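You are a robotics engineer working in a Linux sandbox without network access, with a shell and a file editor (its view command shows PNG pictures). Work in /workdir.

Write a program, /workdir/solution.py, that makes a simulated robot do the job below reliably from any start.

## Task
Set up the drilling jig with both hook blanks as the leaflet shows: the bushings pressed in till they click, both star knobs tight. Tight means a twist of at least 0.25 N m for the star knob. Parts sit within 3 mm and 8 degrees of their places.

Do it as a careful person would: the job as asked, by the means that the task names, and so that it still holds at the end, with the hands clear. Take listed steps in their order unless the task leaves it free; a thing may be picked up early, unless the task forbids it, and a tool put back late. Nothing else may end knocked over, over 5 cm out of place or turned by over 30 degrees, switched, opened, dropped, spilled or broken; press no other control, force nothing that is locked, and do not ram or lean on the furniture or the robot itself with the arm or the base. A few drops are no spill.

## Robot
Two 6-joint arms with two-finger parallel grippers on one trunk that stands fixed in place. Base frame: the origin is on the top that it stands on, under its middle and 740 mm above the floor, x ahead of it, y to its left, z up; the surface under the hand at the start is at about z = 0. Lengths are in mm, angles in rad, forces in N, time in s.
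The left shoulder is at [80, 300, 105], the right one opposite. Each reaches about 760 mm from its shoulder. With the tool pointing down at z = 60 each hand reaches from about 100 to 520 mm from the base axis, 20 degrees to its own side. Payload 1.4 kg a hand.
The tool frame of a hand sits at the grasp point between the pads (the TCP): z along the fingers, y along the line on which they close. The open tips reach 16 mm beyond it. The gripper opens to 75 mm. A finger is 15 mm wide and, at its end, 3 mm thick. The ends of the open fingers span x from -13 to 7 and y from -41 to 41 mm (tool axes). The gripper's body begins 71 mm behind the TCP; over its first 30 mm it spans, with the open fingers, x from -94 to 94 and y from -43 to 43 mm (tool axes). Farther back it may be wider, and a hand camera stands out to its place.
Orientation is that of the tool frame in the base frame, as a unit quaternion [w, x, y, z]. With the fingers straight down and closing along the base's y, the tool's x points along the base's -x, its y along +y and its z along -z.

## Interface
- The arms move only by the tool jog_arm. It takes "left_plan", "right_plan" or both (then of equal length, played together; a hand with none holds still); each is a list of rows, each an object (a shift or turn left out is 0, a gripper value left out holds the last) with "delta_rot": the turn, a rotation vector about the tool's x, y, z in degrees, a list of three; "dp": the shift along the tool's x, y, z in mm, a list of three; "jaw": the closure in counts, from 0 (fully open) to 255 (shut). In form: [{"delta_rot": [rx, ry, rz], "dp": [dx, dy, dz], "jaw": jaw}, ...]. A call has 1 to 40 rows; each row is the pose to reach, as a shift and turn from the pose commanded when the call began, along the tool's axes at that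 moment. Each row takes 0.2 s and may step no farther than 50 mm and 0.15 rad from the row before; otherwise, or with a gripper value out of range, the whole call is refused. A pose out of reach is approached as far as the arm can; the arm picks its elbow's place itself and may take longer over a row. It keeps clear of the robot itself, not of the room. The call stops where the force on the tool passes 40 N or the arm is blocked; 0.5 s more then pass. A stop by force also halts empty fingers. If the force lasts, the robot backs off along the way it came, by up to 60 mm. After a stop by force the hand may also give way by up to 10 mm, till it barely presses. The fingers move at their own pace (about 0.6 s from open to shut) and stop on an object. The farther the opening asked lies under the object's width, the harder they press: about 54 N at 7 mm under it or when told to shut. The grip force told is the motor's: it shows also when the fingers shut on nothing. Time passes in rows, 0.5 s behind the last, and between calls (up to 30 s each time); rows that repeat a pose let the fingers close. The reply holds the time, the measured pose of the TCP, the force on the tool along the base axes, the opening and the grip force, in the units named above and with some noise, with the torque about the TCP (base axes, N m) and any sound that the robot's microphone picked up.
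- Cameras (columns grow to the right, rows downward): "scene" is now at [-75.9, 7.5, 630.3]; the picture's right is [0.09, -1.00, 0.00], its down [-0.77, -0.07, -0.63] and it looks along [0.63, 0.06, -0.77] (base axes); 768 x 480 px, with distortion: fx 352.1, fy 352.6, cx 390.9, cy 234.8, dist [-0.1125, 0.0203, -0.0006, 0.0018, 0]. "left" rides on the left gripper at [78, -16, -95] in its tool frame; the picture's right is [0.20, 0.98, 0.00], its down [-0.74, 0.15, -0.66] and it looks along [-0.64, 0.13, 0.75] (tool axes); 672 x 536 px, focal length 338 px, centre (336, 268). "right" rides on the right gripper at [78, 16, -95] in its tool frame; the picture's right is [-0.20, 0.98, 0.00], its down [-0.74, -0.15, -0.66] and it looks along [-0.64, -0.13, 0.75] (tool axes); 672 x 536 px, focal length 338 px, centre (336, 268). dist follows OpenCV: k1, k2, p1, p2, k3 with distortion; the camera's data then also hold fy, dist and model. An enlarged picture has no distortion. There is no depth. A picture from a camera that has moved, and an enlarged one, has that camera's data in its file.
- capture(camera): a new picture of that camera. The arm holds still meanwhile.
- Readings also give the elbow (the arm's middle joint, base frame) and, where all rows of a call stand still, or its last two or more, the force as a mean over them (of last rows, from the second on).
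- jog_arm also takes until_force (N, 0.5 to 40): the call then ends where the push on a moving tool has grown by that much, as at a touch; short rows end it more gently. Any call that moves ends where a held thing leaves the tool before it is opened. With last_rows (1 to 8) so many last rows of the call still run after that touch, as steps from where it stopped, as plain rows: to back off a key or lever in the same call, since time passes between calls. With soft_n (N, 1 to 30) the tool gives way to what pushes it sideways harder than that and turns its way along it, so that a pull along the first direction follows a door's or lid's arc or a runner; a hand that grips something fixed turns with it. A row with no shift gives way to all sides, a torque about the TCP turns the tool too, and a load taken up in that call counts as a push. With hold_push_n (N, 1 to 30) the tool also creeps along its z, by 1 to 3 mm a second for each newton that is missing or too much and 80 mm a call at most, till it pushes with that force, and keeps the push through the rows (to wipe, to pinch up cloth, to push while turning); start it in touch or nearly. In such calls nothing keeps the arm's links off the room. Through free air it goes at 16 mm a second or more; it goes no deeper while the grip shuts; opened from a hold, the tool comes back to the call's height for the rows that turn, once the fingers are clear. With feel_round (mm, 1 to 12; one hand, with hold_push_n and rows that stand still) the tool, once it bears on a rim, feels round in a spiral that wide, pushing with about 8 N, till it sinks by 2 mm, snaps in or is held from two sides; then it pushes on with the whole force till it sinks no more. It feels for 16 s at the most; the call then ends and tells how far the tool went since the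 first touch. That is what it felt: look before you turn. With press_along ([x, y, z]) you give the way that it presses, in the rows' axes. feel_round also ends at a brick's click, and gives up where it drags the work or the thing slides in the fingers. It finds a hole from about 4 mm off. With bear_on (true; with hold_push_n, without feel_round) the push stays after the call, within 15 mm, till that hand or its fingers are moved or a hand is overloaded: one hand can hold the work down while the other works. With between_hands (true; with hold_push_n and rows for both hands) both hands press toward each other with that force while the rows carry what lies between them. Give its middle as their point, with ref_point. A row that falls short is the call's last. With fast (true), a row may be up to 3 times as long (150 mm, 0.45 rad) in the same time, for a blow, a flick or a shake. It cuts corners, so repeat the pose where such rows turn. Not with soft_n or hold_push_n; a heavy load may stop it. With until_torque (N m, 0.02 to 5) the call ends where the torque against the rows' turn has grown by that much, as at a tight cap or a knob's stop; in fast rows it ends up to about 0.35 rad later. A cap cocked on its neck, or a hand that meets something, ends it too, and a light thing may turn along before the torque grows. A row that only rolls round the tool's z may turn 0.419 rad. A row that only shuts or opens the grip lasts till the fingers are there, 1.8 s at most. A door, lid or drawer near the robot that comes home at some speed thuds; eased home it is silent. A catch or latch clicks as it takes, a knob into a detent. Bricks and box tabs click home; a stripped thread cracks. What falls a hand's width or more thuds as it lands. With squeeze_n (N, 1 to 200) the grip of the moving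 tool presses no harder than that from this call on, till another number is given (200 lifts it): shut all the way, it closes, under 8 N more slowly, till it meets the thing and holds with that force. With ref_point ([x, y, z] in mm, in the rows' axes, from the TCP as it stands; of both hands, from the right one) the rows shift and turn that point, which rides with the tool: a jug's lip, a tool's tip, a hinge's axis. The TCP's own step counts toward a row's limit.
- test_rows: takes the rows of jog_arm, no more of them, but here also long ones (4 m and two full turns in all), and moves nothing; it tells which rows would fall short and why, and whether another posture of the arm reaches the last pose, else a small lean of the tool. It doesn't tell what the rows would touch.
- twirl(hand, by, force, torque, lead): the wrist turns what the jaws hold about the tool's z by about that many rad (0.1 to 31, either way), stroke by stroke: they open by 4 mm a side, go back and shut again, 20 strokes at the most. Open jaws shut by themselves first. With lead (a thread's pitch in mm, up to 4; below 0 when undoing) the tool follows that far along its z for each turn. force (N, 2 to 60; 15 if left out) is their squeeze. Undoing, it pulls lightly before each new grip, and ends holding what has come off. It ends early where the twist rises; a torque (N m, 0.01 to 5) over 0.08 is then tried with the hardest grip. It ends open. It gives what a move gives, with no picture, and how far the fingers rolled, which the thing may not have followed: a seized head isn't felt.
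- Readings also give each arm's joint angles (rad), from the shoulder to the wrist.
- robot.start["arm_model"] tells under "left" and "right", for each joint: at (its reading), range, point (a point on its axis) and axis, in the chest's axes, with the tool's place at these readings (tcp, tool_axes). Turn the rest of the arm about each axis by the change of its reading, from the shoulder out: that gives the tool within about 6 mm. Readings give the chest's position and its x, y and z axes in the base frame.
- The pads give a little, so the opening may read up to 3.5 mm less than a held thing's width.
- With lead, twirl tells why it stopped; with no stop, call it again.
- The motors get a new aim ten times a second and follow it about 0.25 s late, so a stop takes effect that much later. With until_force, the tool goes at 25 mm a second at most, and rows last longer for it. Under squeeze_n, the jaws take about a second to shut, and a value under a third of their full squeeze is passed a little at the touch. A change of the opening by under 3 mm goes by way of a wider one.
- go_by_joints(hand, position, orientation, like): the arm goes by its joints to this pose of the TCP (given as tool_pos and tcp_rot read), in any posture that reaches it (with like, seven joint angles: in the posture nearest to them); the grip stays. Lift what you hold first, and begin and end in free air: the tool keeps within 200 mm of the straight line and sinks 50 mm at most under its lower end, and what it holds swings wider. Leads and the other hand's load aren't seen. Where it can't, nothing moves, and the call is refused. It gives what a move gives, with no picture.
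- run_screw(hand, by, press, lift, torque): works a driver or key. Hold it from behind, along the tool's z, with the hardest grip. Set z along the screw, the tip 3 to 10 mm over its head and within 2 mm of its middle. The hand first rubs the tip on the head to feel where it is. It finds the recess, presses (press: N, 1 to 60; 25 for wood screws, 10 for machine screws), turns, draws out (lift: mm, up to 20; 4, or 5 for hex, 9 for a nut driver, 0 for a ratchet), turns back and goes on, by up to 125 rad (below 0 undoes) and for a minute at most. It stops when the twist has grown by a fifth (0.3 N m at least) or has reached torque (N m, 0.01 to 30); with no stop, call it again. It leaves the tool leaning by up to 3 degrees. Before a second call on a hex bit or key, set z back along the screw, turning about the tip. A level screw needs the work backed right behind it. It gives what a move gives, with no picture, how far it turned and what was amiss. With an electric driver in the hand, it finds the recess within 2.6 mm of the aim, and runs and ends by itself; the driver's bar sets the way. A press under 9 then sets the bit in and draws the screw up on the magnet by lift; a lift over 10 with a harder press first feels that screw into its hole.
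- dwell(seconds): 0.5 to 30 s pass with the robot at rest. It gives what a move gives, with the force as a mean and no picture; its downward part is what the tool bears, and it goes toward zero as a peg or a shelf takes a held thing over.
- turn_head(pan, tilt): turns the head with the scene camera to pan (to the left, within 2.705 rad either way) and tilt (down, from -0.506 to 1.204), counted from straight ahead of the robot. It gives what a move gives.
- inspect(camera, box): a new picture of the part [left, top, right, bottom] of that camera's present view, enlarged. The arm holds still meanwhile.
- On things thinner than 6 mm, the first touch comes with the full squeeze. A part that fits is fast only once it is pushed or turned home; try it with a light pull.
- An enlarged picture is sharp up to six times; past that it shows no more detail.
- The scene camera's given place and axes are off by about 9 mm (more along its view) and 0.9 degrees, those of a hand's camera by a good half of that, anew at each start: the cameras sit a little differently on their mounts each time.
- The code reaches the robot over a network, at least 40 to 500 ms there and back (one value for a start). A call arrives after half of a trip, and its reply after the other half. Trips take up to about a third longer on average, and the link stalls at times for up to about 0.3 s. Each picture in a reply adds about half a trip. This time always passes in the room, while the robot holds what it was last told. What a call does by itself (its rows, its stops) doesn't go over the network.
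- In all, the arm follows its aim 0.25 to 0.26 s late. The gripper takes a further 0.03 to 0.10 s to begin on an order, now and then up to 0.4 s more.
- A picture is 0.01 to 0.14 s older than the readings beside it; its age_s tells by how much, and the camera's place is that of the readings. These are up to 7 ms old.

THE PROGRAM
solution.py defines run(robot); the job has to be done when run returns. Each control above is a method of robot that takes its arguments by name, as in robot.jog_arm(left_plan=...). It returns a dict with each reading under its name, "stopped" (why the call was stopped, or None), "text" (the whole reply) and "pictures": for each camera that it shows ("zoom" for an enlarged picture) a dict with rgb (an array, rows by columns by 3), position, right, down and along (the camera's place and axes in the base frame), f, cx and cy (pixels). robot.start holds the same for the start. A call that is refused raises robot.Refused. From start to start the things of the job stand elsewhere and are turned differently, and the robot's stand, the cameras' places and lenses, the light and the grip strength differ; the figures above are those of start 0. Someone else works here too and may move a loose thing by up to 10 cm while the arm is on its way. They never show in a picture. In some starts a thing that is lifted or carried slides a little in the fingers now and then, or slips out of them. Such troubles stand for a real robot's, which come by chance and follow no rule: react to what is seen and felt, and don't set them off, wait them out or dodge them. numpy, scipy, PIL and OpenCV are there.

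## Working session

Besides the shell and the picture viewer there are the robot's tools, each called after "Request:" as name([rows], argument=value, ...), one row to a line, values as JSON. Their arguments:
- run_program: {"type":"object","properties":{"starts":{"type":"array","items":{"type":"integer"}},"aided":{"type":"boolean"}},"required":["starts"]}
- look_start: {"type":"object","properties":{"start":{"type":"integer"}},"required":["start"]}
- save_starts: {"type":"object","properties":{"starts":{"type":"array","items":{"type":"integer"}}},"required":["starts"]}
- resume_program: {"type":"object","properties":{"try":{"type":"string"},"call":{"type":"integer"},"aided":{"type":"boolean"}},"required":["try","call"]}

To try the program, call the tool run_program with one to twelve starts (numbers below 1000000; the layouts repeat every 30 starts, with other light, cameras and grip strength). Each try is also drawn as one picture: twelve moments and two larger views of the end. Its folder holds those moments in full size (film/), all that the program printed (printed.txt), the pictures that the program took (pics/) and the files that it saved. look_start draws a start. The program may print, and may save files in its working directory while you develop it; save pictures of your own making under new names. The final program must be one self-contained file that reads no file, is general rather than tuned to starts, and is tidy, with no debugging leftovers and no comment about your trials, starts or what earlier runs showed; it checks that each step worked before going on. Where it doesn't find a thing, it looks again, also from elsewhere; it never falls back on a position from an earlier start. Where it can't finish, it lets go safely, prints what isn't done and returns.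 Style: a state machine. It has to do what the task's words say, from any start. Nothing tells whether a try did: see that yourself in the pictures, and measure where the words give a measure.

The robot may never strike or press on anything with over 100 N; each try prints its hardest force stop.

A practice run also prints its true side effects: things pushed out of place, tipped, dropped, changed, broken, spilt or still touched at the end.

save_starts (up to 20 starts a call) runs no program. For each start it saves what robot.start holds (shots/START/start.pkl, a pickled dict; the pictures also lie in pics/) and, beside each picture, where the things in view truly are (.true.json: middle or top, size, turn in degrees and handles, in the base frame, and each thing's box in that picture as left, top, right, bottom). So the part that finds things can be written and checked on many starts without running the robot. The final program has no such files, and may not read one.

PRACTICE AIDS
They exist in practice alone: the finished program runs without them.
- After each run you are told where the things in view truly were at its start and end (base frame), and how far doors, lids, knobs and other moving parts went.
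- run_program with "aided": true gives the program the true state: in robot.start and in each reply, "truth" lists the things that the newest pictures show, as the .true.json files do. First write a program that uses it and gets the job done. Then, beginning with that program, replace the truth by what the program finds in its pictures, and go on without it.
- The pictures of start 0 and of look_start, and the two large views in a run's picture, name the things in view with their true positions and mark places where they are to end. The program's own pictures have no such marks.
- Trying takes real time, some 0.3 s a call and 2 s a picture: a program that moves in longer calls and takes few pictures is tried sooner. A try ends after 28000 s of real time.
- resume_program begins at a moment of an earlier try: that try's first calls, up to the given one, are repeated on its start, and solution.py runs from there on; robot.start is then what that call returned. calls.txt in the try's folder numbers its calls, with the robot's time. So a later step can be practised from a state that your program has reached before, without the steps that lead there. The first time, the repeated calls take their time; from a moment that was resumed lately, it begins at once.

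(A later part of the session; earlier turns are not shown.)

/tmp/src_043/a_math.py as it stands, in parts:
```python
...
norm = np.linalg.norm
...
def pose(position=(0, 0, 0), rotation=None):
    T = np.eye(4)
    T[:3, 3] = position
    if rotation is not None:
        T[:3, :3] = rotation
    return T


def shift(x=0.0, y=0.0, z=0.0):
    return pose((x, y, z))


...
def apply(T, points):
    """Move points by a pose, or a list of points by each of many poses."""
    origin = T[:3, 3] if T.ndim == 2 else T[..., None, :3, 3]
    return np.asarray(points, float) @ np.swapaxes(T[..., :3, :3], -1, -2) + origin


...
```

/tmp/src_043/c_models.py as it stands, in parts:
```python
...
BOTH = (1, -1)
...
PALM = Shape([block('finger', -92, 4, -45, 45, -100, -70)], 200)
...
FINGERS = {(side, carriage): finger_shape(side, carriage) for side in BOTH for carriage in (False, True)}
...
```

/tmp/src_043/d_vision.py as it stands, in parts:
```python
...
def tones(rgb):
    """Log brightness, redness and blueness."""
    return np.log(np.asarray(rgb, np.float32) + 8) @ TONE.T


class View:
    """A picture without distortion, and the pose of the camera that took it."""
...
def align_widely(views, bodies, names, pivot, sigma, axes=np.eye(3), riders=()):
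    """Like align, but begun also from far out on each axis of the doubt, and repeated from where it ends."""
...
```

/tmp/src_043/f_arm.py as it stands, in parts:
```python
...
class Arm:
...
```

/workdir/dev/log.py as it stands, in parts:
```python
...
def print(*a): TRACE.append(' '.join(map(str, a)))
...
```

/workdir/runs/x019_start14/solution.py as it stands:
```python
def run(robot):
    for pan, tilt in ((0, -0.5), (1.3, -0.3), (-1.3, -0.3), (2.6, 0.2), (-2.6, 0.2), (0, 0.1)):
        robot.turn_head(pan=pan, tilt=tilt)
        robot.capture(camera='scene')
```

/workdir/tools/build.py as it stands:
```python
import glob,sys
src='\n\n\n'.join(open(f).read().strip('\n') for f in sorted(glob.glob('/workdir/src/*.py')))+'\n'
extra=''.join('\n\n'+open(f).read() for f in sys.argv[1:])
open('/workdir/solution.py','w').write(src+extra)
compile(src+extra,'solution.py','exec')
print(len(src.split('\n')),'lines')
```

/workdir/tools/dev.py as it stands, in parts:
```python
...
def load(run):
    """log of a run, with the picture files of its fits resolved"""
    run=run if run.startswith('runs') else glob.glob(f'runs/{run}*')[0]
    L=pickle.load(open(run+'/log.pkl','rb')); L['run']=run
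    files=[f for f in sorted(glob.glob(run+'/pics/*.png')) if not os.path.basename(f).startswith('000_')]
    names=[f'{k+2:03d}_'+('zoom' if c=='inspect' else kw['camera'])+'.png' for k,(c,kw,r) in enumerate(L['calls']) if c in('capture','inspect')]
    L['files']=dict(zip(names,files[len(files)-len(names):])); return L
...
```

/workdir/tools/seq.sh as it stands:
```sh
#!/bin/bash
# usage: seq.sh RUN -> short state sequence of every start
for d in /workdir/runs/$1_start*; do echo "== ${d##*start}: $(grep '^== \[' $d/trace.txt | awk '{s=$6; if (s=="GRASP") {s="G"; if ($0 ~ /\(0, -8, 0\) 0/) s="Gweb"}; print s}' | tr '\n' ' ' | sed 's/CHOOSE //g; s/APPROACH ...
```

Request:
save_starts(starts=[420,421,422,423,424,425,426,427,428,429,430,431,432,433,434,435,436,437,438,439])

```text
shots/420: start.pkl, pics/000_scene.true.json, pics/000_right.true.json, pics/000_left.true.json
shots/421: start.pkl, pics/000_scene.true.json, pics/000_right.true.json, pics/000_left.true.json
shots/422: start.pkl, pics/000_scene.true.json, pics/000_right.true.json, pics/000_left.true.json
shots/423: start.pkl, pics/000_scene.true.json, pics/000_right.true.json, pics/000_left.true.json
shots/424: start.pkl, pics/000_scene.true.json, pics/000_right.true.json, pics/000_left.true.json
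shots/425: start.pkl, pics/000_scene.true.json, pics/000_right.true.json, pics/000_left.true.json
shots/426: start.pkl, pics/000_scene.true.json, pics/000_right.true.json, pics/000_left.true.json
shots/427: start.pkl, pics/000_scene.true.json, pics/000_right.true.json, pics/000_left.true.json
shots/428: start.pkl, pics/000_scene.true.json, pics/000_right.true.json, pics/000_left.true.json
shots/429: start.pkl, pics/000_scene.true.json, pics/000_right.true.json, pics/000_left.true.json
shots/430: start.pkl, pics/000_scene.true.json, pics/000_right.true.json, pics/000_left.true.json
shots/431: start.pkl, pics/000_scene.true.json, pics/000_right.true.json, pics/000_left.true.json
shots/432: start.pkl, pics/000_scene.true.json, pics/000_right.true.json, pics/000_left.true.json
shots/433: start.pkl, pics/000_scene.true.json, pics/000_right.true.json, pics/000_left.true.json
shots/434: start.pkl, pics/000_scene.true.json, pics/000_right.true.json, pics/000_left.true.json
shots/435: start.pkl, pics/000_scene.true.json, pics/000_right.true.json, pics/000_left.true.json
shots/436: start.pkl, pics/000_scene.true.json, pics/000_right.true.json, pics/000_left.true.json
shots/437: start.pkl, pics/000_scene.true.json, pics/000_right.true.json, pics/000_left.true.json
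shots/438: start.pkl, pics/000_scene.true.json, pics/000_right.true.json, pics/000_left.true.json
shots/439: start.pkl, pics/000_scene.true.json, pics/000_right.true.json, pics/000_left.true.json
```

Request:
save_starts(starts=[440,441,442,443,444,445,446,447,448,449,450,451,452,453,454,455,456,457,458,459])

```text
shots/440: start.pkl, pics/000_scene.true.json, pics/000_right.true.json, pics/000_left.true.json
shots/441: start.pkl, pics/000_scene.true.json, pics/000_right.true.json, pics/000_left.true.json
shots/442: start.pkl, pics/000_scene.true.json, pics/000_right.true.json, pics/000_left.true.json
shots/443: start.pkl, pics/000_scene.true.json, pics/000_right.true.json, pics/000_left.true.json
shots/444: start.pkl, pics/000_scene.true.json, pics/000_right.true.json, pics/000_left.true.json
shots/445: start.pkl, pics/000_scene.true.json, pics/000_right.true.json, pics/000_left.true.json
shots/446: start.pkl, pics/000_scene.true.json, pics/000_right.true.json, pics/000_left.true.json
shots/447: start.pkl, pics/000_scene.true.json, pics/000_right.true.json, pics/000_left.true.json
shots/448: start.pkl, pics/000_scene.true.json, pics/000_right.true.json, pics/000_left.true.json
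shots/449: start.pkl, pics/000_scene.true.json, pics/000_right.true.json, pics/000_left.true.json
shots/450: start.pkl, pics/000_scene.true.json, pics/000_right.true.json, pics/000_left.true.json
shots/451: start.pkl, pics/000_scene.true.json, pics/000_right.true.json, pics/000_left.true.json
shots/452: start.pkl, pics/000_scene.true.json, pics/000_right.true.json, pics/000_left.true.json
shots/453: start.pkl, pics/000_scene.true.json, pics/000_right.true.json, pics/000_left.true.json
shots/454: start.pkl, pics/000_scene.true.json, pics/000_right.true.json, pics/000_left.true.json
shots/455: start.pkl, pics/000_scene.true.json, pics/000_right.true.json, pics/000_left.true.json
shots/456: start.pkl, pics/000_scene.true.json, pics/000_right.true.json, pics/000_left.true.json
shots/457: start.pkl, pics/000_scene.true.json, pics/000_right.true.json, pics/000_left.true.json
shots/458: start.pkl, pics/000_scene.true.json, pics/000_right.true.json, pics/000_left.true.json
shots/459: start.pkl, pics/000_scene.true.json, pics/000_right.true.json, pics/000_left.true.json
```

Request:
save_starts(starts=[460,461,462,463,464,465,466,467,468,469,470,471,472,473,474,475,476,477,478,479])

```text
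shots/460: start.pkl, pics/000_scene.true.json, pics/000_right.true.json, pics/000_left.true.json
shots/461: start.pkl, pics/000_scene.true.json, pics/000_right.true.json, pics/000_left.true.json
shots/462: start.pkl, pics/000_scene.true.json, pics/000_right.true.json, pics/000_left.true.json
shots/463: start.pkl, pics/000_scene.true.json, pics/000_right.true.json, pics/000_left.true.json
shots/464: start.pkl, pics/000_scene.true.json, pics/000_right.true.json, pics/000_left.true.json
shots/465: start.pkl, pics/000_scene.true.json, pics/000_right.true.json, pics/000_left.true.json
shots/466: start.pkl, pics/000_scene.true.json, pics/000_right.true.json, pics/000_left.true.json
shots/467: start.pkl, pics/000_scene.true.json, pics/000_right.true.json, pics/000_left.true.json
shots/468: start.pkl, pics/000_scene.true.json, pics/000_right.true.json, pics/000_left.true.json
shots/469: start.pkl, pics/000_scene.true.json, pics/000_right.true.json, pics/000_left.true.json
shots/470: start.pkl, pics/000_scene.true.json, pics/000_right.true.json, pics/000_left.true.json
shots/471: start.pkl, pics/000_scene.true.json, pics/000_right.true.json, pics/000_left.true.json
shots/472: start.pkl, pics/000_scene.true.json, pics/000_right.true.json, pics/000_left.true.json
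shots/473: start.pkl, pics/000_scene.true.json, pics/000_right.true.json, pics/000_left.true.json
shots/474: start.pkl, pics/000_scene.true.json, pics/000_right.true.json, pics/000_left.true.json
shots/475: start.pkl, pics/000_scene.true.json, pics/000_right.true.json, pics/000_left.true.json
shots/476: start.pkl, pics/000_scene.true.json, pics/000_right.true.json, pics/000_left.true.json
shots/477: start.pkl, pics/000_scene.true.json, pics/000_right.true.json, pics/000_left.true.json
shots/478: start.pkl, pics/000_scene.true.json, pics/000_right.true.json, pics/000_left.true.json
shots/479: start.pkl, pics/000_scene.true.json, pics/000_right.true.json, pics/000_left.true.json
```

Request:
save_starts(starts=[480,481,482,483,484,485,486,487,488,489,490,491,492,493,494,495,496,497,498,499])

```text
shots/480: start.pkl, pics/000_scene.true.json, pics/000_right.true.json, pics/000_left.true.json
shots/481: start.pkl, pics/000_scene.true.json, pics/000_right.true.json, pics/000_left.true.json
shots/482: start.pkl, pics/000_scene.true.json, pics/000_right.true.json, pics/000_left.true.json
shots/483: start.pkl, pics/000_scene.true.json, pics/000_right.true.json, pics/000_left.true.json
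shots/484: start.pkl, pics/000_scene.true.json, pics/000_right.true.json, pics/000_left.true.json
shots/485: start.pkl, pics/000_scene.true.json, pics/000_right.true.json, pics/000_left.true.json
shots/486: start.pkl, pics/000_scene.true.json, pics/000_right.true.json, pics/000_left.true.json
shots/487: start.pkl, pics/000_scene.true.json, pics/000_right.true.json, pics/000_left.true.json
shots/488: start.pkl, pics/000_scene.true.json, pics/000_right.true.json, pics/000_left.true.json
shots/489: start.pkl, pics/000_scene.true.json, pics/000_right.true.json, pics/000_left.true.json
shots/490: start.pkl, pics/000_scene.true.json, pics/000_right.true.json, pics/000_left.true.json
shots/491: start.pkl, pics/000_scene.true.json, pics/000_right.true.json, pics/000_left.true.json
shots/492: start.pkl, pics/000_scene.true.json, pics/000_right.true.json, pics/000_left.true.json
shots/493: start.pkl, pics/000_scene.true.json, pics/000_right.true.json, pics/000_left.true.json
shots/494: start.pkl, pics/000_scene.true.json, pics/000_right.true.json, pics/000_left.true.json
shots/495: start.pkl, pics/000_scene.true.json, pics/000_right.true.json, pics/000_left.true.json
shots/496: start.pkl, pics/000_scene.true.json, pics/000_right.true.json, pics/000_left.true.json
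shots/497: start.pkl, pics/000_scene.true.json, pics/000_right.true.json, pics/000_left.true.json
shots/498: start.pkl, pics/000_scene.true.json, pics/000_right.true.json, pics/000_left.true.json
shots/499: start.pkl, pics/000_scene.true.json, pics/000_right.true.json, pics/000_left.true.json
```

```bash
cd /workdir && cat > tools/screen.py <<'E'
# camera statistics of saved starts (and of the starts run so far, for comparison)
exec(open('/workdir/tools/dev.py').read())
def stats(rgb):
    t=tones(cv2.GaussianBlur(rgb.astype(np.float32),(0,0),1.5)); red=t[...,1]; g=red<np.percentile(red,70)-0.14
    g=cv2.erode(g.astype(np.uint8),np.ones((7,7)))>0
    if g.sum()<300: return [np.nan]*6
    y=rgb.astype(np.float32).mean(2); noise=1.48*np.median(np.abs((y-cv2.blur(y,(5,5)))[g]))
    a,b=(norm(np.stack(np.gradient(cv2.GaussianBlur(y,(0,0),s))),axis=0) for s in (.6,2.5)); m=b>np.percentile(b,99)
    return [*np.median(t[g],0),noise,np.percentile(a[m],90)/np.percentile(b[m],90),np.mean(rgb.max(2)>=253)]
def mount(rgb,f,side):
    arm=Arm(None,'x',side); v=View({'rgb':rgb,'f':f,'cx':336,'cy':268},arm.mount)
    b={**{f'finger {s}':(FINGERS[s,s==side],shift(y=s*74.9/2)) for s in BOTH},'finger root':(PALM,np.eye(4))}
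    fit=align_widely([v],b,['finger 1','finger -1'],v.pose[:3,3],(4,4,8,.4,.4,.4),v.pose[:3,:3],b)
    return [fit.support,*((apply(fit.move,v.pose[:3,3])-v.pose[:3,3])@v.pose[:3,:3])]
out={}
for d in sys.argv[2:]:
    n=int(d.split('start')[-1].split('/')[-1]); row=[]
    for cam,side in (('scene',0),('left',1),('right',-1)):
        rgb=cv2.imread(f'{d}/pics/000_{cam}.png')[...,::-1]; row+=stats(rgb)
        if side: row+=mount(rgb,json.load(open(f'{d}/pics/000_{cam}.json')).get('f',337.6),side) if d.startswith('shots') else [np.nan]*4
    out[n]=row
pickle.dump(out,open(sys.argv[1],'wb'))
E
cat shots/400/pics/000_left.json | head -c 500; echo; export OMP_NUM_THREADS=1; python tools/screen.py /tmp/sc1.pkl shots/4[0-4]? & python tools/screen.py /tmp/sc2.pkl shots/4[5-9]?; wait; python tools/screen.py /tmp/sc0.pkl runs/0{27,33,35,36,38,41,42}_start*
```

```text
{"position": [320.3, 280.3, 223.0], "right": [-0.2068, 0.9784, -0.0063], "down": [0.7342, 0.1594, 0.6599], "along": [0.6466, 0.1318, -0.7513], "f": 337.6, "cx": 336.0, "cy": 268.0, "age_s": 0.056}
```

```bash
cd /workdir && cat > /tmp/ext.py <<'E'
import pickle,numpy as np
np.set_printoptions(precision=2,suppress=True,linewidth=200)
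old=pickle.load(open('/tmp/sc0.pkl','rb')); new={**pickle.load(open('/tmp/sc1.pkl','rb')),**pickle.load(open('/tmp/sc2.pkl','rb'))}
names=['s_'+k for k in 'lum red blue noise sharp sat'.split()]+[c+k for c in('l_','r_') for k in 'lum red blue noise sharp sat sup mx my mz'.split()]
O=np.array(list(old.values())); N=np.array(list(new.values())); ns=np.array(list(new))
for j,k in enumerate(names):
    v=N[:,j]; ok=~np.isnan(v); o=np.argsort(v[ok]); 
    print(f'{k:8s} old {np.nanmin(O[:,j]) if (~np.isnan(O[:,j])).any() else 0:7.2f} {np.nanmax(O[:,j]) if (~np.isnan(O[:,j])).any() else 0:7.2f} | new sd {np.nanstd(v):5.2f} low',[(int(ns[ok][i]),round(float(v[ok][i]),2)) for i in o[:2]],'high',[(int(ns[ok][i]),round(float(v[ok][i]),2)) for i in o[::-1][:2]], (~ok).sum())
E
python /tmp/ext.py
```

```text
s_lum    old    4.37    4.95 | new sd  0.13 low [(457, 4.28), (414, 4.36)] high [(405, 5.08), (437, 4.87)] 0
s_red    old   -0.44   -0.15 | new sd  0.03 low [(489, -0.43), (442, -0.41)] high [(410, -0.24), (481, -0.26)] 0
s_blue   old   -0.23    0.10 | new sd  0.03 low [(415, -0.22), (470, -0.19)] high [(487, -0.07), (489, -0.07)] 0
s_noise  old    0.75    2.27 | new sd  0.45 low [(401, 0.71), (481, 0.71)] high [(478, 2.45), (497, 2.23)] 0
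s_sharp  old    2.40    3.14 | new sd  0.21 low [(481, 2.35), (451, 2.35)] high [(441, 3.21), (476, 3.09)] 0
s_sat    old    0.00    0.09 | new sd  0.04 low [(401, 0.0), (407, 0.0)] high [(405, 0.36), (477, 0.13)] 0
l_lum    old    4.28    4.93 | new sd  0.12 low [(417, 4.35), (488, 4.37)] high [(479, 4.91), (402, 4.89)] 0
l_red    old   -0.39   -0.26 | new sd  0.04 low [(487, -0.43), (466, -0.39)] high [(483, -0.21), (493, -0.24)] 0
l_blue   old   -0.22   -0.06 | new sd  0.02 low [(483, -0.19), (470, -0.18)] high [(487, -0.05), (486, -0.07)] 0
l_noise  old    0.61    2.27 | new sd  0.49 low [(452, 0.57), (440, 0.59)] high [(476, 2.27), (453, 2.25)] 0
l_sharp  old    2.00    3.33 | new sd  0.28 low [(411, 2.07), (458, 2.11)] high [(427, 3.34), (483, 3.23)] 0
l_sat    old    0.00    0.09 | new sd  0.03 low [(401, 0.0), (404, 0.0)] high [(402, 0.2), (479, 0.12)] 0
l_sup    old    0.00    0.00 | new sd  0.01 low [(445, 0.91), (491, 0.91)] high [(475, 0.97), (477, 0.97)] 0
l_mx     old    0.00    0.00 | new sd  3.12 low [(468, -6.6), (407, -5.98)] high [(487, 8.83), (429, 6.94)] 0
l_my     old    0.00    0.00 | new sd  2.98 low [(462, -6.23), (485, -6.2)] high [(445, 7.25), (416, 7.17)] 0
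l_mz     old    0.00    0.00 | new sd  5.45 low [(482, -18.64), (429, -11.57)] high [(411, 11.61), (424, 10.76)] 0
r_lum    old    4.41    4.99 | new sd  0.14 low [(457, 4.28), (405, 4.36)] high [(437, 5.02), (459, 4.99)] 0
r_red    old   -0.42   -0.13 | new sd  0.04 low [(449, -0.57), (446, -0.41)] high [(409, -0.23), (494, -0.27)] 0
r_blue   old   -0.29   -0.08 | new sd  0.03 low [(409, -0.21), (470, -0.2)] high [(449, -0.05), (446, -0.08)] 0
r_noise  old    0.59    2.25 | new sd  0.49 low [(492, 0.59), (468, 0.59)] high [(421, 2.33), (499, 2.25)] 0
r_sharp  old    2.00    3.32 | new sd  0.27 low [(468, 2.0), (497, 2.09)] high [(495, 3.23), (484, 3.2)] 0
r_sat    old    0.00    0.14 | new sd  0.03 low [(401, 0.0), (402, 0.0)] high [(477, 0.12), (475, 0.12)] 0
r_sup    old    0.00    0.00 | new sd  0.01 low [(498, 0.9), (497, 0.9)] high [(423, 0.96), (428, 0.96)] 0
r_mx     old    0.00    0.00 | new sd  3.09 low [(435, -9.54), (411, -8.54)] high [(461, 9.05), (414, 5.24)] 0
r_my     old    0.00    0.00 | new sd  3.56 low [(438, -6.49), (402, -6.23)] high [(495, 8.39), (493, 7.96)] 0
r_mz     old    0.00    0.00 | new sd  5.57 low [(449, -13.91), (472, -11.15)] high [(485, 11.57), (431, 11.57)] 0
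```

```bash
cd /workdir && python tools/build.py dev/log.py && wc -l solution.py
```

```text
2380 lines
2494 solution.py
```

Request:
run_program(starts=[405,457,402,437,449,482,487,483,478,468,411,477])

```text
start 405: the program ran to its end; ended at 979 s after 425 calls; force stops 0; side effects: none; picture: runs/049_start405/film.png
truly, at the start (base frame, mm): red nest plate middle [308.0, 198.0, 23.0], turned 0.0 degrees; guide bar middle [308.0, -182.0, 24.0], turned 0.0 degrees; hook blank middle [479.0, 259.0, 10.0], turned -19.0 degrees; hook blank middle [279.0, 280.0, 21.0], turned -141.0 degrees; drill bushing middle [435.0, -82.0, 20.0], turned 103.0 degrees; star knob middle [207.0, -46.0, 24.0], turned 120.0 degrees; drill bushing middle [449.0, -262.0, 9.0], turned 117.0 degrees; jig base middle [323.0, -2.0, 41.0], turned -90.0 degrees; jig build board middle [308.0, -2.0, 11.0], turned -90.0 degrees; drilling jig leaflet middle [580.0, -14.0, 133.0], turned -90.0 degrees
truly, at the end (base frame, mm): red nest plate middle [327.0, 0.0, 33.0], turned -90.0 degrees; guide bar middle [319.0, 0.0, 53.0], turned 90.0 degrees; hook blank middle [327.0, -44.0, 38.0], turned -91.0 degrees; hook blank middle [326.0, 43.0, 38.0], turned -90.0 degrees; drill bushing middle [319.0, 43.0, 58.0], turned 135.0 degrees; star knob middle [318.0, 97.0, 70.0], turned 71.0 degrees; drill bushing middle [318.0, -43.0, 58.0], turned 101.0 degrees; star knob middle [317.0, -99.0, 70.0], turned 65.0 degrees
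The jig is set up.

start 457: the program ran to its end; ended at 1116 s after 503 calls; force stops 0; side effects: none; picture: runs/049_start457/film.png
truly, at the start (base frame, mm): red nest plate middle [308.0, 98.0, 23.0], turned 0.0 degrees; guide bar middle [308.0, -282.0, 24.0], turned 0.0 degrees; hook blank middle [350.0, 266.0, 10.0], turned 145.0 degrees; hook blank middle [441.0, 199.0, 21.0], turned -103.0 degrees; star knob middle [187.0, -189.0, 24.0], turned 127.0 degrees; drill bushing middle [430.0, -36.0, 20.0], turned -166.0 degrees; star knob middle [280.0, -378.0, 24.0], turned 156.0 degrees; drilling jig leaflet middle [569.0, -140.0, 133.0], turned -92.0 degrees; jig base middle [323.0, -102.0, 41.0], turned -90.0 degrees; jig build board middle [308.0, -102.0, 11.0], turned -90.0 degrees
truly, at the end (base frame, mm): red nest plate middle [326.0, -101.0, 33.0], turned -91.0 degrees; guide bar middle [318.0, -101.0, 53.0], turned 89.0 degrees; hook blank middle [325.0, -143.0, 38.0], turned -91.0 degrees; hook blank middle [326.0, -59.0, 38.0], turned -91.0 degrees; drill bushing middle [319.0, -58.0, 58.0], turned 95.0 degrees; star knob middle [319.0, -4.0, 70.0], turned 179.0 degrees; drill bushing middle [317.0, -144.0, 58.0], turned 169.0 degrees; star knob middle [316.0, -200.0, 70.0], turned 121.0 degrees
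carry: the left arm was stopped: stopped in row 8 (left hand): the held thing left the tool; the commanded pos / carry: the right arm was stopped: stopped in row 8 (right hand): the held thing left the tool; the commanded p / The jig is set up.

start 402: the program ran to its end; ended at 796 s after 412 calls; force stops 0; side effects: none; picture: runs/049_start402/film.png
truly, at the start (base frame, mm): red nest plate middle [358.0, 348.0, 23.0], turned 0.0 degrees; guide bar middle [358.0, -32.0, 24.0], turned 0.0 degrees; hook blank middle [239.0, 260.0, 21.0], turned -33.0 degrees; hook blank middle [395.0, 484.0, 21.0], turned -62.0 degrees; drill bushing middle [203.0, -155.0, 9.0], turned -171.0 degrees; star knob middle [260.0, 68.0, 24.0], turned -131.0 degrees; drill bushing middle [316.0, -148.0, 20.0], turned -144.0 degrees; star knob middle [337.0, -246.0, 13.0], turned -158.0 degrees; jig base middle [373.0, 148.0, 41.0], turned -90.0 degrees; jig build board middle [358.0, 148.0, 11.0], turned -90.0 degrees; drilling jig leaflet middle [615.0, 162.0, 133.0], turned -91.0 degrees
truly, at the end (base frame, mm): red nest plate middle [376.0, 148.0, 33.0], turned -90.0 degrees; guide bar middle [368.0, 148.0, 53.0], turned -91.0 degrees; hook blank middle [376.0, 105.0, 38.0], turned -91.0 degrees; hook blank middle [376.0, 192.0, 38.0], turned -90.0 degrees; drill bushing middle [368.0, 105.0, 58.0], turned 25.0 degrees; star knob middle [369.0, 246.0, 70.0], turned -12.0 degrees; drill bushing middle [369.0, 191.0, 58.0], turned 109.0 degrees; star knob middle [367.0, 50.0, 70.0], turned -142.0 degrees
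The jig is set up.

start 437: the program ran to its end; ended at 837 s after 432 calls; force stops 0; side effects: none; picture: runs/049_start437/film.png
truly, at the start (base frame, mm): red nest plate middle [358.0, 248.0, 23.0], turned 0.0 degrees; guide bar middle [358.0, -132.0, 24.0], turned 0.0 degrees; hook blank middle [473.0, 428.0, 10.0], turned -45.0 degrees; hook blank middle [262.0, 407.0, 16.0], turned -169.0 degrees; drill bushing middle [209.0, -173.0, 9.0], turned -56.0 degrees; star knob middle [204.0, -282.0, 13.0], turned -81.0 degrees; drill bushing middle [211.0, -116.0, 9.0], turned -7.0 degrees; star knob middle [275.0, -337.0, 13.0], turned -133.0 degrees; jig base middle [373.0, 48.0, 41.0], turned -90.0 degrees; jig build board middle [358.0, 48.0, 11.0], turned -90.0 degrees; drilling jig leaflet middle [620.0, 3.0, 133.0], turned -92.0 degrees
truly, at the end (base frame, mm): red nest plate middle [376.0, 49.0, 33.0], turned -91.0 degrees; guide bar middle [369.0, 49.0, 53.0], turned 89.0 degrees; hook blank middle [376.0, 92.0, 38.0], turned -90.0 degrees; hook blank middle [375.0, 7.0, 38.0], turned -91.0 degrees; drill bushing middle [369.0, 92.0, 58.0], turned 91.0 degrees; star knob middle [369.0, 147.0, 70.0], turned -1.0 degrees; drill bushing middle [368.0, 6.0, 58.0], turned -36.0 degrees; star knob middle [367.0, -49.0, 70.0], turned -117.0 degrees
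The jig is set up.

start 449: the program ran to its end; ended at 948 s after 448 calls; force stops 0; side effects: none; picture: runs/049_start449/film.png
truly, at the start (base frame, mm): red nest plate middle [358.0, 248.0, 23.0], turned 0.0 degrees; guide bar middle [358.0, -132.0, 24.0], turned 0.0 degrees; hook blank middle [469.0, 164.0, 21.0], turned 96.0 degrees; hook blank middle [415.0, 327.0, 21.0], turned -13.0 degrees; drill bushing middle [261.0, -58.0, 20.0], turned -87.0 degrees; star knob middle [190.0, -176.0, 13.0], turned -16.0 degrees; drill bushing middle [235.0, -287.0, 20.0], turned -52.0 degrees; star knob middle [256.0, -204.0, 24.0], turned 75.0 degrees; jig base middle [373.0, 48.0, 41.0], turned -90.0 degrees; jig build board middle [358.0, 48.0, 11.0], turned -90.0 degrees; drilling jig leaflet middle [625.0, 115.0, 133.0], turned -88.0 degrees
truly, at the end (base frame, mm): red nest plate middle [376.0, 49.0, 33.0], turned -91.0 degrees; guide bar middle [369.0, 49.0, 53.0], turned 89.0 degrees; hook blank middle [376.0, 7.0, 38.0], turned -91.0 degrees; hook blank middle [377.0, 92.0, 38.0], turned -91.0 degrees; drill bushing middle [368.0, 6.0, 58.0], turned -77.0 degrees; star knob middle [369.0, 146.0, 70.0], turned -10.0 degrees; drill bushing middle [369.0, 92.0, 58.0], turned 37.0 degrees; star knob middle [367.0, -50.0, 70.0], turned 54.0 degrees
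The jig is set up.

start 482: the program ran to its end; ended at 884 s after 441 calls; force stops 0; side effects: none; picture: runs/049_start482/film.png
truly, at the start (base frame, mm): red nest plate middle [258.0, 98.0, 23.0], turned 0.0 degrees; guide bar middle [258.0, -282.0, 24.0], turned 0.0 degrees; hook blank middle [217.0, 269.0, 10.0], turned -8.0 degrees; hook blank middle [380.0, -13.0, 21.0], turned -125.0 degrees; drill bushing middle [367.0, -133.0, 20.0], turned 62.0 degrees; star knob middle [215.0, -476.0, 19.0], turned 3.0 degrees; drill bushing middle [164.0, -232.0, 20.0], turned 177.0 degrees; star knob middle [322.0, -465.0, 13.0], turned 59.0 degrees; drilling jig leaflet middle [528.0, -102.0, 133.0], turned -90.0 degrees; jig base middle [273.0, -102.0, 41.0], turned -90.0 degrees; jig build board middle [258.0, -102.0, 11.0], turned -90.0 degrees
truly, at the end (base frame, mm): red nest plate middle [275.0, -101.0, 33.0], turned -90.0 degrees; guide bar middle [268.0, -102.0, 53.0], turned 89.0 degrees; hook blank middle [276.0, -59.0, 38.0], turned -90.0 degrees; hook blank middle [275.0, -144.0, 38.0], turned -90.0 degrees; drill bushing middle [267.0, -145.0, 58.0], turned 51.0 degrees; star knob middle [267.0, -199.0, 70.0], turned 158.0 degrees; drill bushing middle [268.0, -59.0, 58.0], turned 147.0 degrees; star knob middle [269.0, -3.0, 70.0], turned 90.0 degrees
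The jig is set up.

start 487: the program ran to its end; ended at 1546 s after 610 calls; force stops 5, the hardest at 47 N; side effects: dj base tipped; dj base was pushed out of place; picture: runs/049_start487/film.png
truly, at the start (base frame, mm): red nest plate middle [308.0, 98.0, 23.0], turned 0.0 degrees; guide bar middle [308.0, -282.0, 24.0], turned 0.0 degrees; hook blank middle [350.0, 266.0, 10.0], turned 145.0 degrees; hook blank middle [441.0, 199.0, 21.0], turned -103.0 degrees; star knob middle [187.0, -189.0, 24.0], turned 127.0 degrees; drill bushing middle [430.0, -36.0, 20.0], turned -166.0 degrees; star knob middle [280.0, -378.0, 24.0], turned 156.0 degrees; drilling jig leaflet middle [569.0, -140.0, 133.0], turned -92.0 degrees; jig base middle [323.0, -102.0, 41.0], turned -90.0 degrees; jig build board middle [308.0, -102.0, 11.0], turned -90.0 degrees
truly, at the end (base frame, mm): red nest plate middle [225.0, 147.0, 41.0], turned -24.0 degrees; guide bar middle [224.0, 145.0, 30.0], turned 156.0 degrees; hook blank middle [189.0, 168.0, 46.0], turned -24.0 degrees; hook blank middle [267.0, 134.0, 42.0], turned -24.0 degrees; drill bushing middle [183.0, 159.0, 28.0], turned 155.0 degrees; star knob middle [130.0, 171.0, 23.0], turned -175.0 degrees; drill bushing middle [262.0, 124.0, 24.0], turned 89.0 degrees; star knob middle [321.0, -209.0, 24.0], turned -138.0 degrees
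ce on the tool passed its limit at 46  / carry: the right arm was stopped: stopped in row 4 (right hand): the force on the tool passed its limit at 44  / carry: the right arm was stopped: stopped in row 5 (right hand): the arm was blocked (hand on something outsid / carry: the right arm was stopped: stopped in row 7 (right hand): the force on the tool passed its limit at 46  / carry: the right arm was stopped: stopped in row 11 (right hand): the held thing left the tool; the commanded  / check: the star knob is not where it was seen / No star knob is to be seen. / No star knob is to be seen. / No star knob is to be seen. / Not done: the left knob is not tight; the right knob is not in place.

start 483: the program ran to its end; ended at 1002 s after 412 calls; force stops 0; side effects: none; picture: runs/049_start483/film.png
truly, at the start (base frame, mm): red nest plate middle [308.0, 198.0, 23.0], turned 0.0 degrees; guide bar middle [308.0, -182.0, 24.0], turned 0.0 degrees; hook blank middle [156.0, 192.0, 15.0], turned -87.0 degrees; hook blank middle [337.0, 305.0, 21.0], turned -77.0 degrees; drill bushing middle [143.0, -244.0, 9.0], turned -121.0 degrees; star knob middle [247.0, -253.0, 24.0], turned 150.0 degrees; drill bushing middle [424.0, 46.0, 20.0], turned -10.0 degrees; star knob middle [328.0, -335.0, 24.0], turned -132.0 degrees; drilling jig leaflet middle [572.0, -119.0, 133.0], turned -89.0 degrees; jig base middle [323.0, -2.0, 41.0], turned -90.0 degrees; jig build board middle [308.0, -2.0, 11.0], turned -90.0 degrees
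truly, at the end (base frame, mm): red nest plate middle [326.0, -1.0, 33.0], turned -91.0 degrees; guide bar middle [318.0, -2.0, 53.0], turned 89.0 degrees; hook blank middle [325.0, -43.0, 38.0], turned -91.0 degrees; hook blank middle [326.0, 43.0, 38.0], turned -91.0 degrees; drill bushing middle [319.0, 41.0, 58.0], turned 41.0 degrees; star knob middle [320.0, 97.0, 70.0], turned 36.0 degrees; drill bushing middle [318.0, -45.0, 58.0], turned -33.0 degrees; star knob middle [317.0, -99.0, 70.0], turned -27.0 degrees
The jig is set up.

start 478: the program ran to its end; ended at 1206 s after 506 calls; force stops 0; side effects: none; picture: runs/049_start478/film.png
truly, at the start (base frame, mm): red nest plate middle [358.0, 248.0, 23.0], turned 0.0 degrees; guide bar middle [358.0, -132.0, 24.0], turned 0.0 degrees; hook blank middle [243.0, 331.0, 21.0], turned -161.0 degrees; hook blank middle [376.0, 367.0, 21.0], turned -164.0 degrees; drill bushing middle [379.0, -223.0, 20.0], turned 178.0 degrees; star knob middle [187.0, 24.0, 19.0], turned 93.0 degrees; drill bushing middle [248.0, -47.0, 20.0], turned 26.0 degrees; star knob middle [195.0, -208.0, 13.0], turned -174.0 degrees; jig base middle [373.0, 48.0, 41.0], turned -90.0 degrees; jig build board middle [358.0, 48.0, 11.0], turned -90.0 degrees; drilling jig leaflet middle [608.0, 0.0, 133.0], turned -88.0 degrees
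truly, at the end (base frame, mm): red nest plate middle [392.0, 38.0, 40.0], turned -97.0 degrees; guide bar middle [384.0, 39.0, 60.0], turned 83.0 degrees; hook blank middle [387.0, -4.0, 47.0], turned -97.0 degrees; hook blank middle [398.0, 81.0, 45.0], turned -97.0 degrees; drill bushing middle [389.0, 82.0, 64.0], turned -116.0 degrees; star knob middle [395.0, 137.0, 75.0], turned -26.0 degrees; drill bushing middle [378.0, -3.0, 66.0], turned 31.0 degrees; star knob middle [369.0, -57.0, 87.0], turned 140.0 degrees
check: the star knob is not where it was seen / approach: the star knob is not where it was seen / approach: the star knob is not where it was seen / approach: the star knob is not where it was seen / approach: the star knob is not where it was seen / approach: the star knob is not where it was seen / approach: the star knob is not where it was seen / approach: the star knob is not where it was seen / approach: the star knob is not where it was seen / Not done: the left knob is not tight; the right knob is not in place.

start 468: the program ran to its end; ended at 827 s after 435 calls; force stops 0; side effects: none; picture: runs/049_start468/film.png
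truly, at the start (base frame, mm): red nest plate middle [258.0, 148.0, 23.0], turned 0.0 degrees; guide bar middle [258.0, -232.0, 24.0], turned 0.0 degrees; hook blank middle [374.0, 301.0, 18.0], turned -101.0 degrees; hook blank middle [294.0, 273.0, 21.0], turned -139.0 degrees; drill bushing middle [332.0, -402.0, 10.0], turned 10.0 degrees; star knob middle [160.0, -315.0, 24.0], turned -130.0 degrees; drill bushing middle [367.0, -424.0, 9.0], turned -99.0 degrees; star knob middle [271.0, -372.0, 24.0], turned -136.0 degrees; drilling jig leaflet middle [513.0, 30.0, 133.0], turned -89.0 degrees; jig base middle [273.0, -52.0, 41.0], turned -90.0 degrees; jig build board middle [258.0, -52.0, 11.0], turned -90.0 degrees
truly, at the end (base frame, mm): red nest plate middle [275.0, -51.0, 33.0], turned -90.0 degrees; guide bar middle [267.0, -51.0, 53.0], turned 89.0 degrees; hook blank middle [275.0, -9.0, 38.0], turned -90.0 degrees; hook blank middle [274.0, -93.0, 38.0], turned -90.0 degrees; drill bushing middle [267.0, -94.0, 58.0], turned -39.0 degrees; star knob middle [268.0, 47.0, 70.0], turned 89.0 degrees; drill bushing middle [268.0, -8.0, 58.0], turned 63.0 degrees; star knob middle [267.0, -149.0, 70.0], turned -132.0 degrees
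The jig is set up.

start 411: the program ran to its end; ended at 875 s after 446 calls; force stops 0; side effects: none; picture: runs/049_start411/film.png
truly, at the start (base frame, mm): red nest plate middle [308.0, 298.0, 23.0], turned 0.0 degrees; guide bar middle [308.0, -82.0, 24.0], turned 0.0 degrees; hook blank middle [189.0, 150.0, 21.0], turned 93.0 degrees; hook blank middle [434.0, 470.0, 16.0], turned -139.0 degrees; drill bushing middle [155.0, -194.0, 9.0], turned -7.0 degrees; star knob middle [477.0, 13.0, 23.0], turned -96.0 degrees; drill bushing middle [255.0, -211.0, 20.0], turned 90.0 degrees; star knob middle [144.0, 30.0, 13.0], turned 42.0 degrees; jig base middle [323.0, 98.0, 41.0], turned -90.0 degrees; jig build board middle [308.0, 98.0, 11.0], turned -90.0 degrees; drilling jig leaflet middle [578.0, 98.0, 133.0], turned -90.0 degrees
truly, at the end (base frame, mm): red nest plate middle [326.0, 98.0, 33.0], turned -91.0 degrees; guide bar middle [318.0, 97.0, 53.0], turned -91.0 degrees; hook blank middle [325.0, 56.0, 38.0], turned -91.0 degrees; hook blank middle [326.0, 142.0, 38.0], turned -90.0 degrees; drill bushing middle [318.0, 140.0, 58.0], turned -68.0 degrees; star knob middle [317.0, 0.0, 70.0], turned -92.0 degrees; drill bushing middle [317.0, 54.0, 58.0], turned 148.0 degrees; star knob middle [319.0, 196.0, 70.0], turned 71.0 degrees
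The jig is set up.

start 477: the program ran to its end; ended at 1068 s after 474 calls; force stops 0; side effects: none; picture: runs/049_start477/film.png
truly, at the start (base frame, mm): red nest plate middle [258.0, 148.0, 23.0], turned 0.0 degrees; guide bar middle [258.0, -232.0, 24.0], turned 0.0 degrees; hook blank middle [251.0, 236.0, 21.0], turned -17.0 degrees; hook blank middle [336.0, 325.0, 15.0], turned -135.0 degrees; drill bushing middle [310.0, -441.0, 9.0], turned 13.0 degrees; star knob middle [436.0, -362.0, 13.0], turned -160.0 degrees; drill bushing middle [174.0, -12.0, 20.0], turned 31.0 degrees; drilling jig leaflet middle [509.0, -93.0, 133.0], turned -92.0 degrees; jig base middle [273.0, -52.0, 41.0], turned -90.0 degrees; jig build board middle [258.0, -52.0, 11.0], turned -90.0 degrees
truly, at the end (base frame, mm): red nest plate middle [275.0, -51.0, 33.0], turned -91.0 degrees; guide bar middle [268.0, -51.0, 53.0], turned 89.0 degrees; hook blank middle [275.0, -95.0, 38.0], turned -91.0 degrees; hook blank middle [275.0, -8.0, 38.0], turned -91.0 degrees; drill bushing middle [267.0, -94.0, 58.0], turned 89.0 degrees; star knob middle [269.0, 46.0, 70.0], turned -160.0 degrees; drill bushing middle [268.0, -8.0, 58.0], turned 90.0 degrees; star knob middle [267.0, -150.0, 70.0], turned -34.0 degrees
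The jig is set up.
```

```bash
cd /workdir && ls runs | tail -14 && bash tools/seq.sh 049_start487 | cut -c1-3000; bash tools/seq.sh 049_start478 | cut -c1-3000; cat tools/tr.sh
```

```text
043_start378
049_start402
049_start405
049_start411
049_start437
049_start449
049_start457
049_start468
049_start477
049_start478
049_start482
049_start483
049_start487
x019_start14
== *:  
== *:  
#!/bin/bash
# usage: tr.sh RUN first_state last_state [all]
f=$(ls -d /workdir/runs/$1*|head -1)/trace.txt
if [ -z "$2" ]; then grep -v '^    #\|^      ' $f | cut -c1-150; exit; fi
awk -v a=$2 -v b=$3 '/^== \[/{split($2,p,/[][]/); n=p[2]+0} n>=a&&n<=b' $f | { if [ -z "$4" ]; then grep -v ' board sup 0\.[6-9]\| base sup 0\.[6-9]'; else cat; fi; } | sed -E "s/ +/ /g; s/\[ /[/g; s/ jog_a//; s/ [0-9.]+s$//; s/'//g; s/hold_push_n: /hp/; s/_(left|right|zoom).png//; s/; the commanded pose.*//" | cut -c1-230grep: /workdir/runs/049_start487_start*/trace.txt: No such file or directory
grep: /workdir/runs/049_start487_start*/trace.txt: No such file or directory
grep: /workdir/runs/049_start487_start*/trace.txt: No such file or directory
grep: /workdir/runs/049_start478_start*/trace.txt: No such file or directory
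grep: /workdir/runs/049_start478_start*/trace.txt: No such file or directory
grep: /workdir/runs/049_start478_start*/trace.txt: No such file or directory
```

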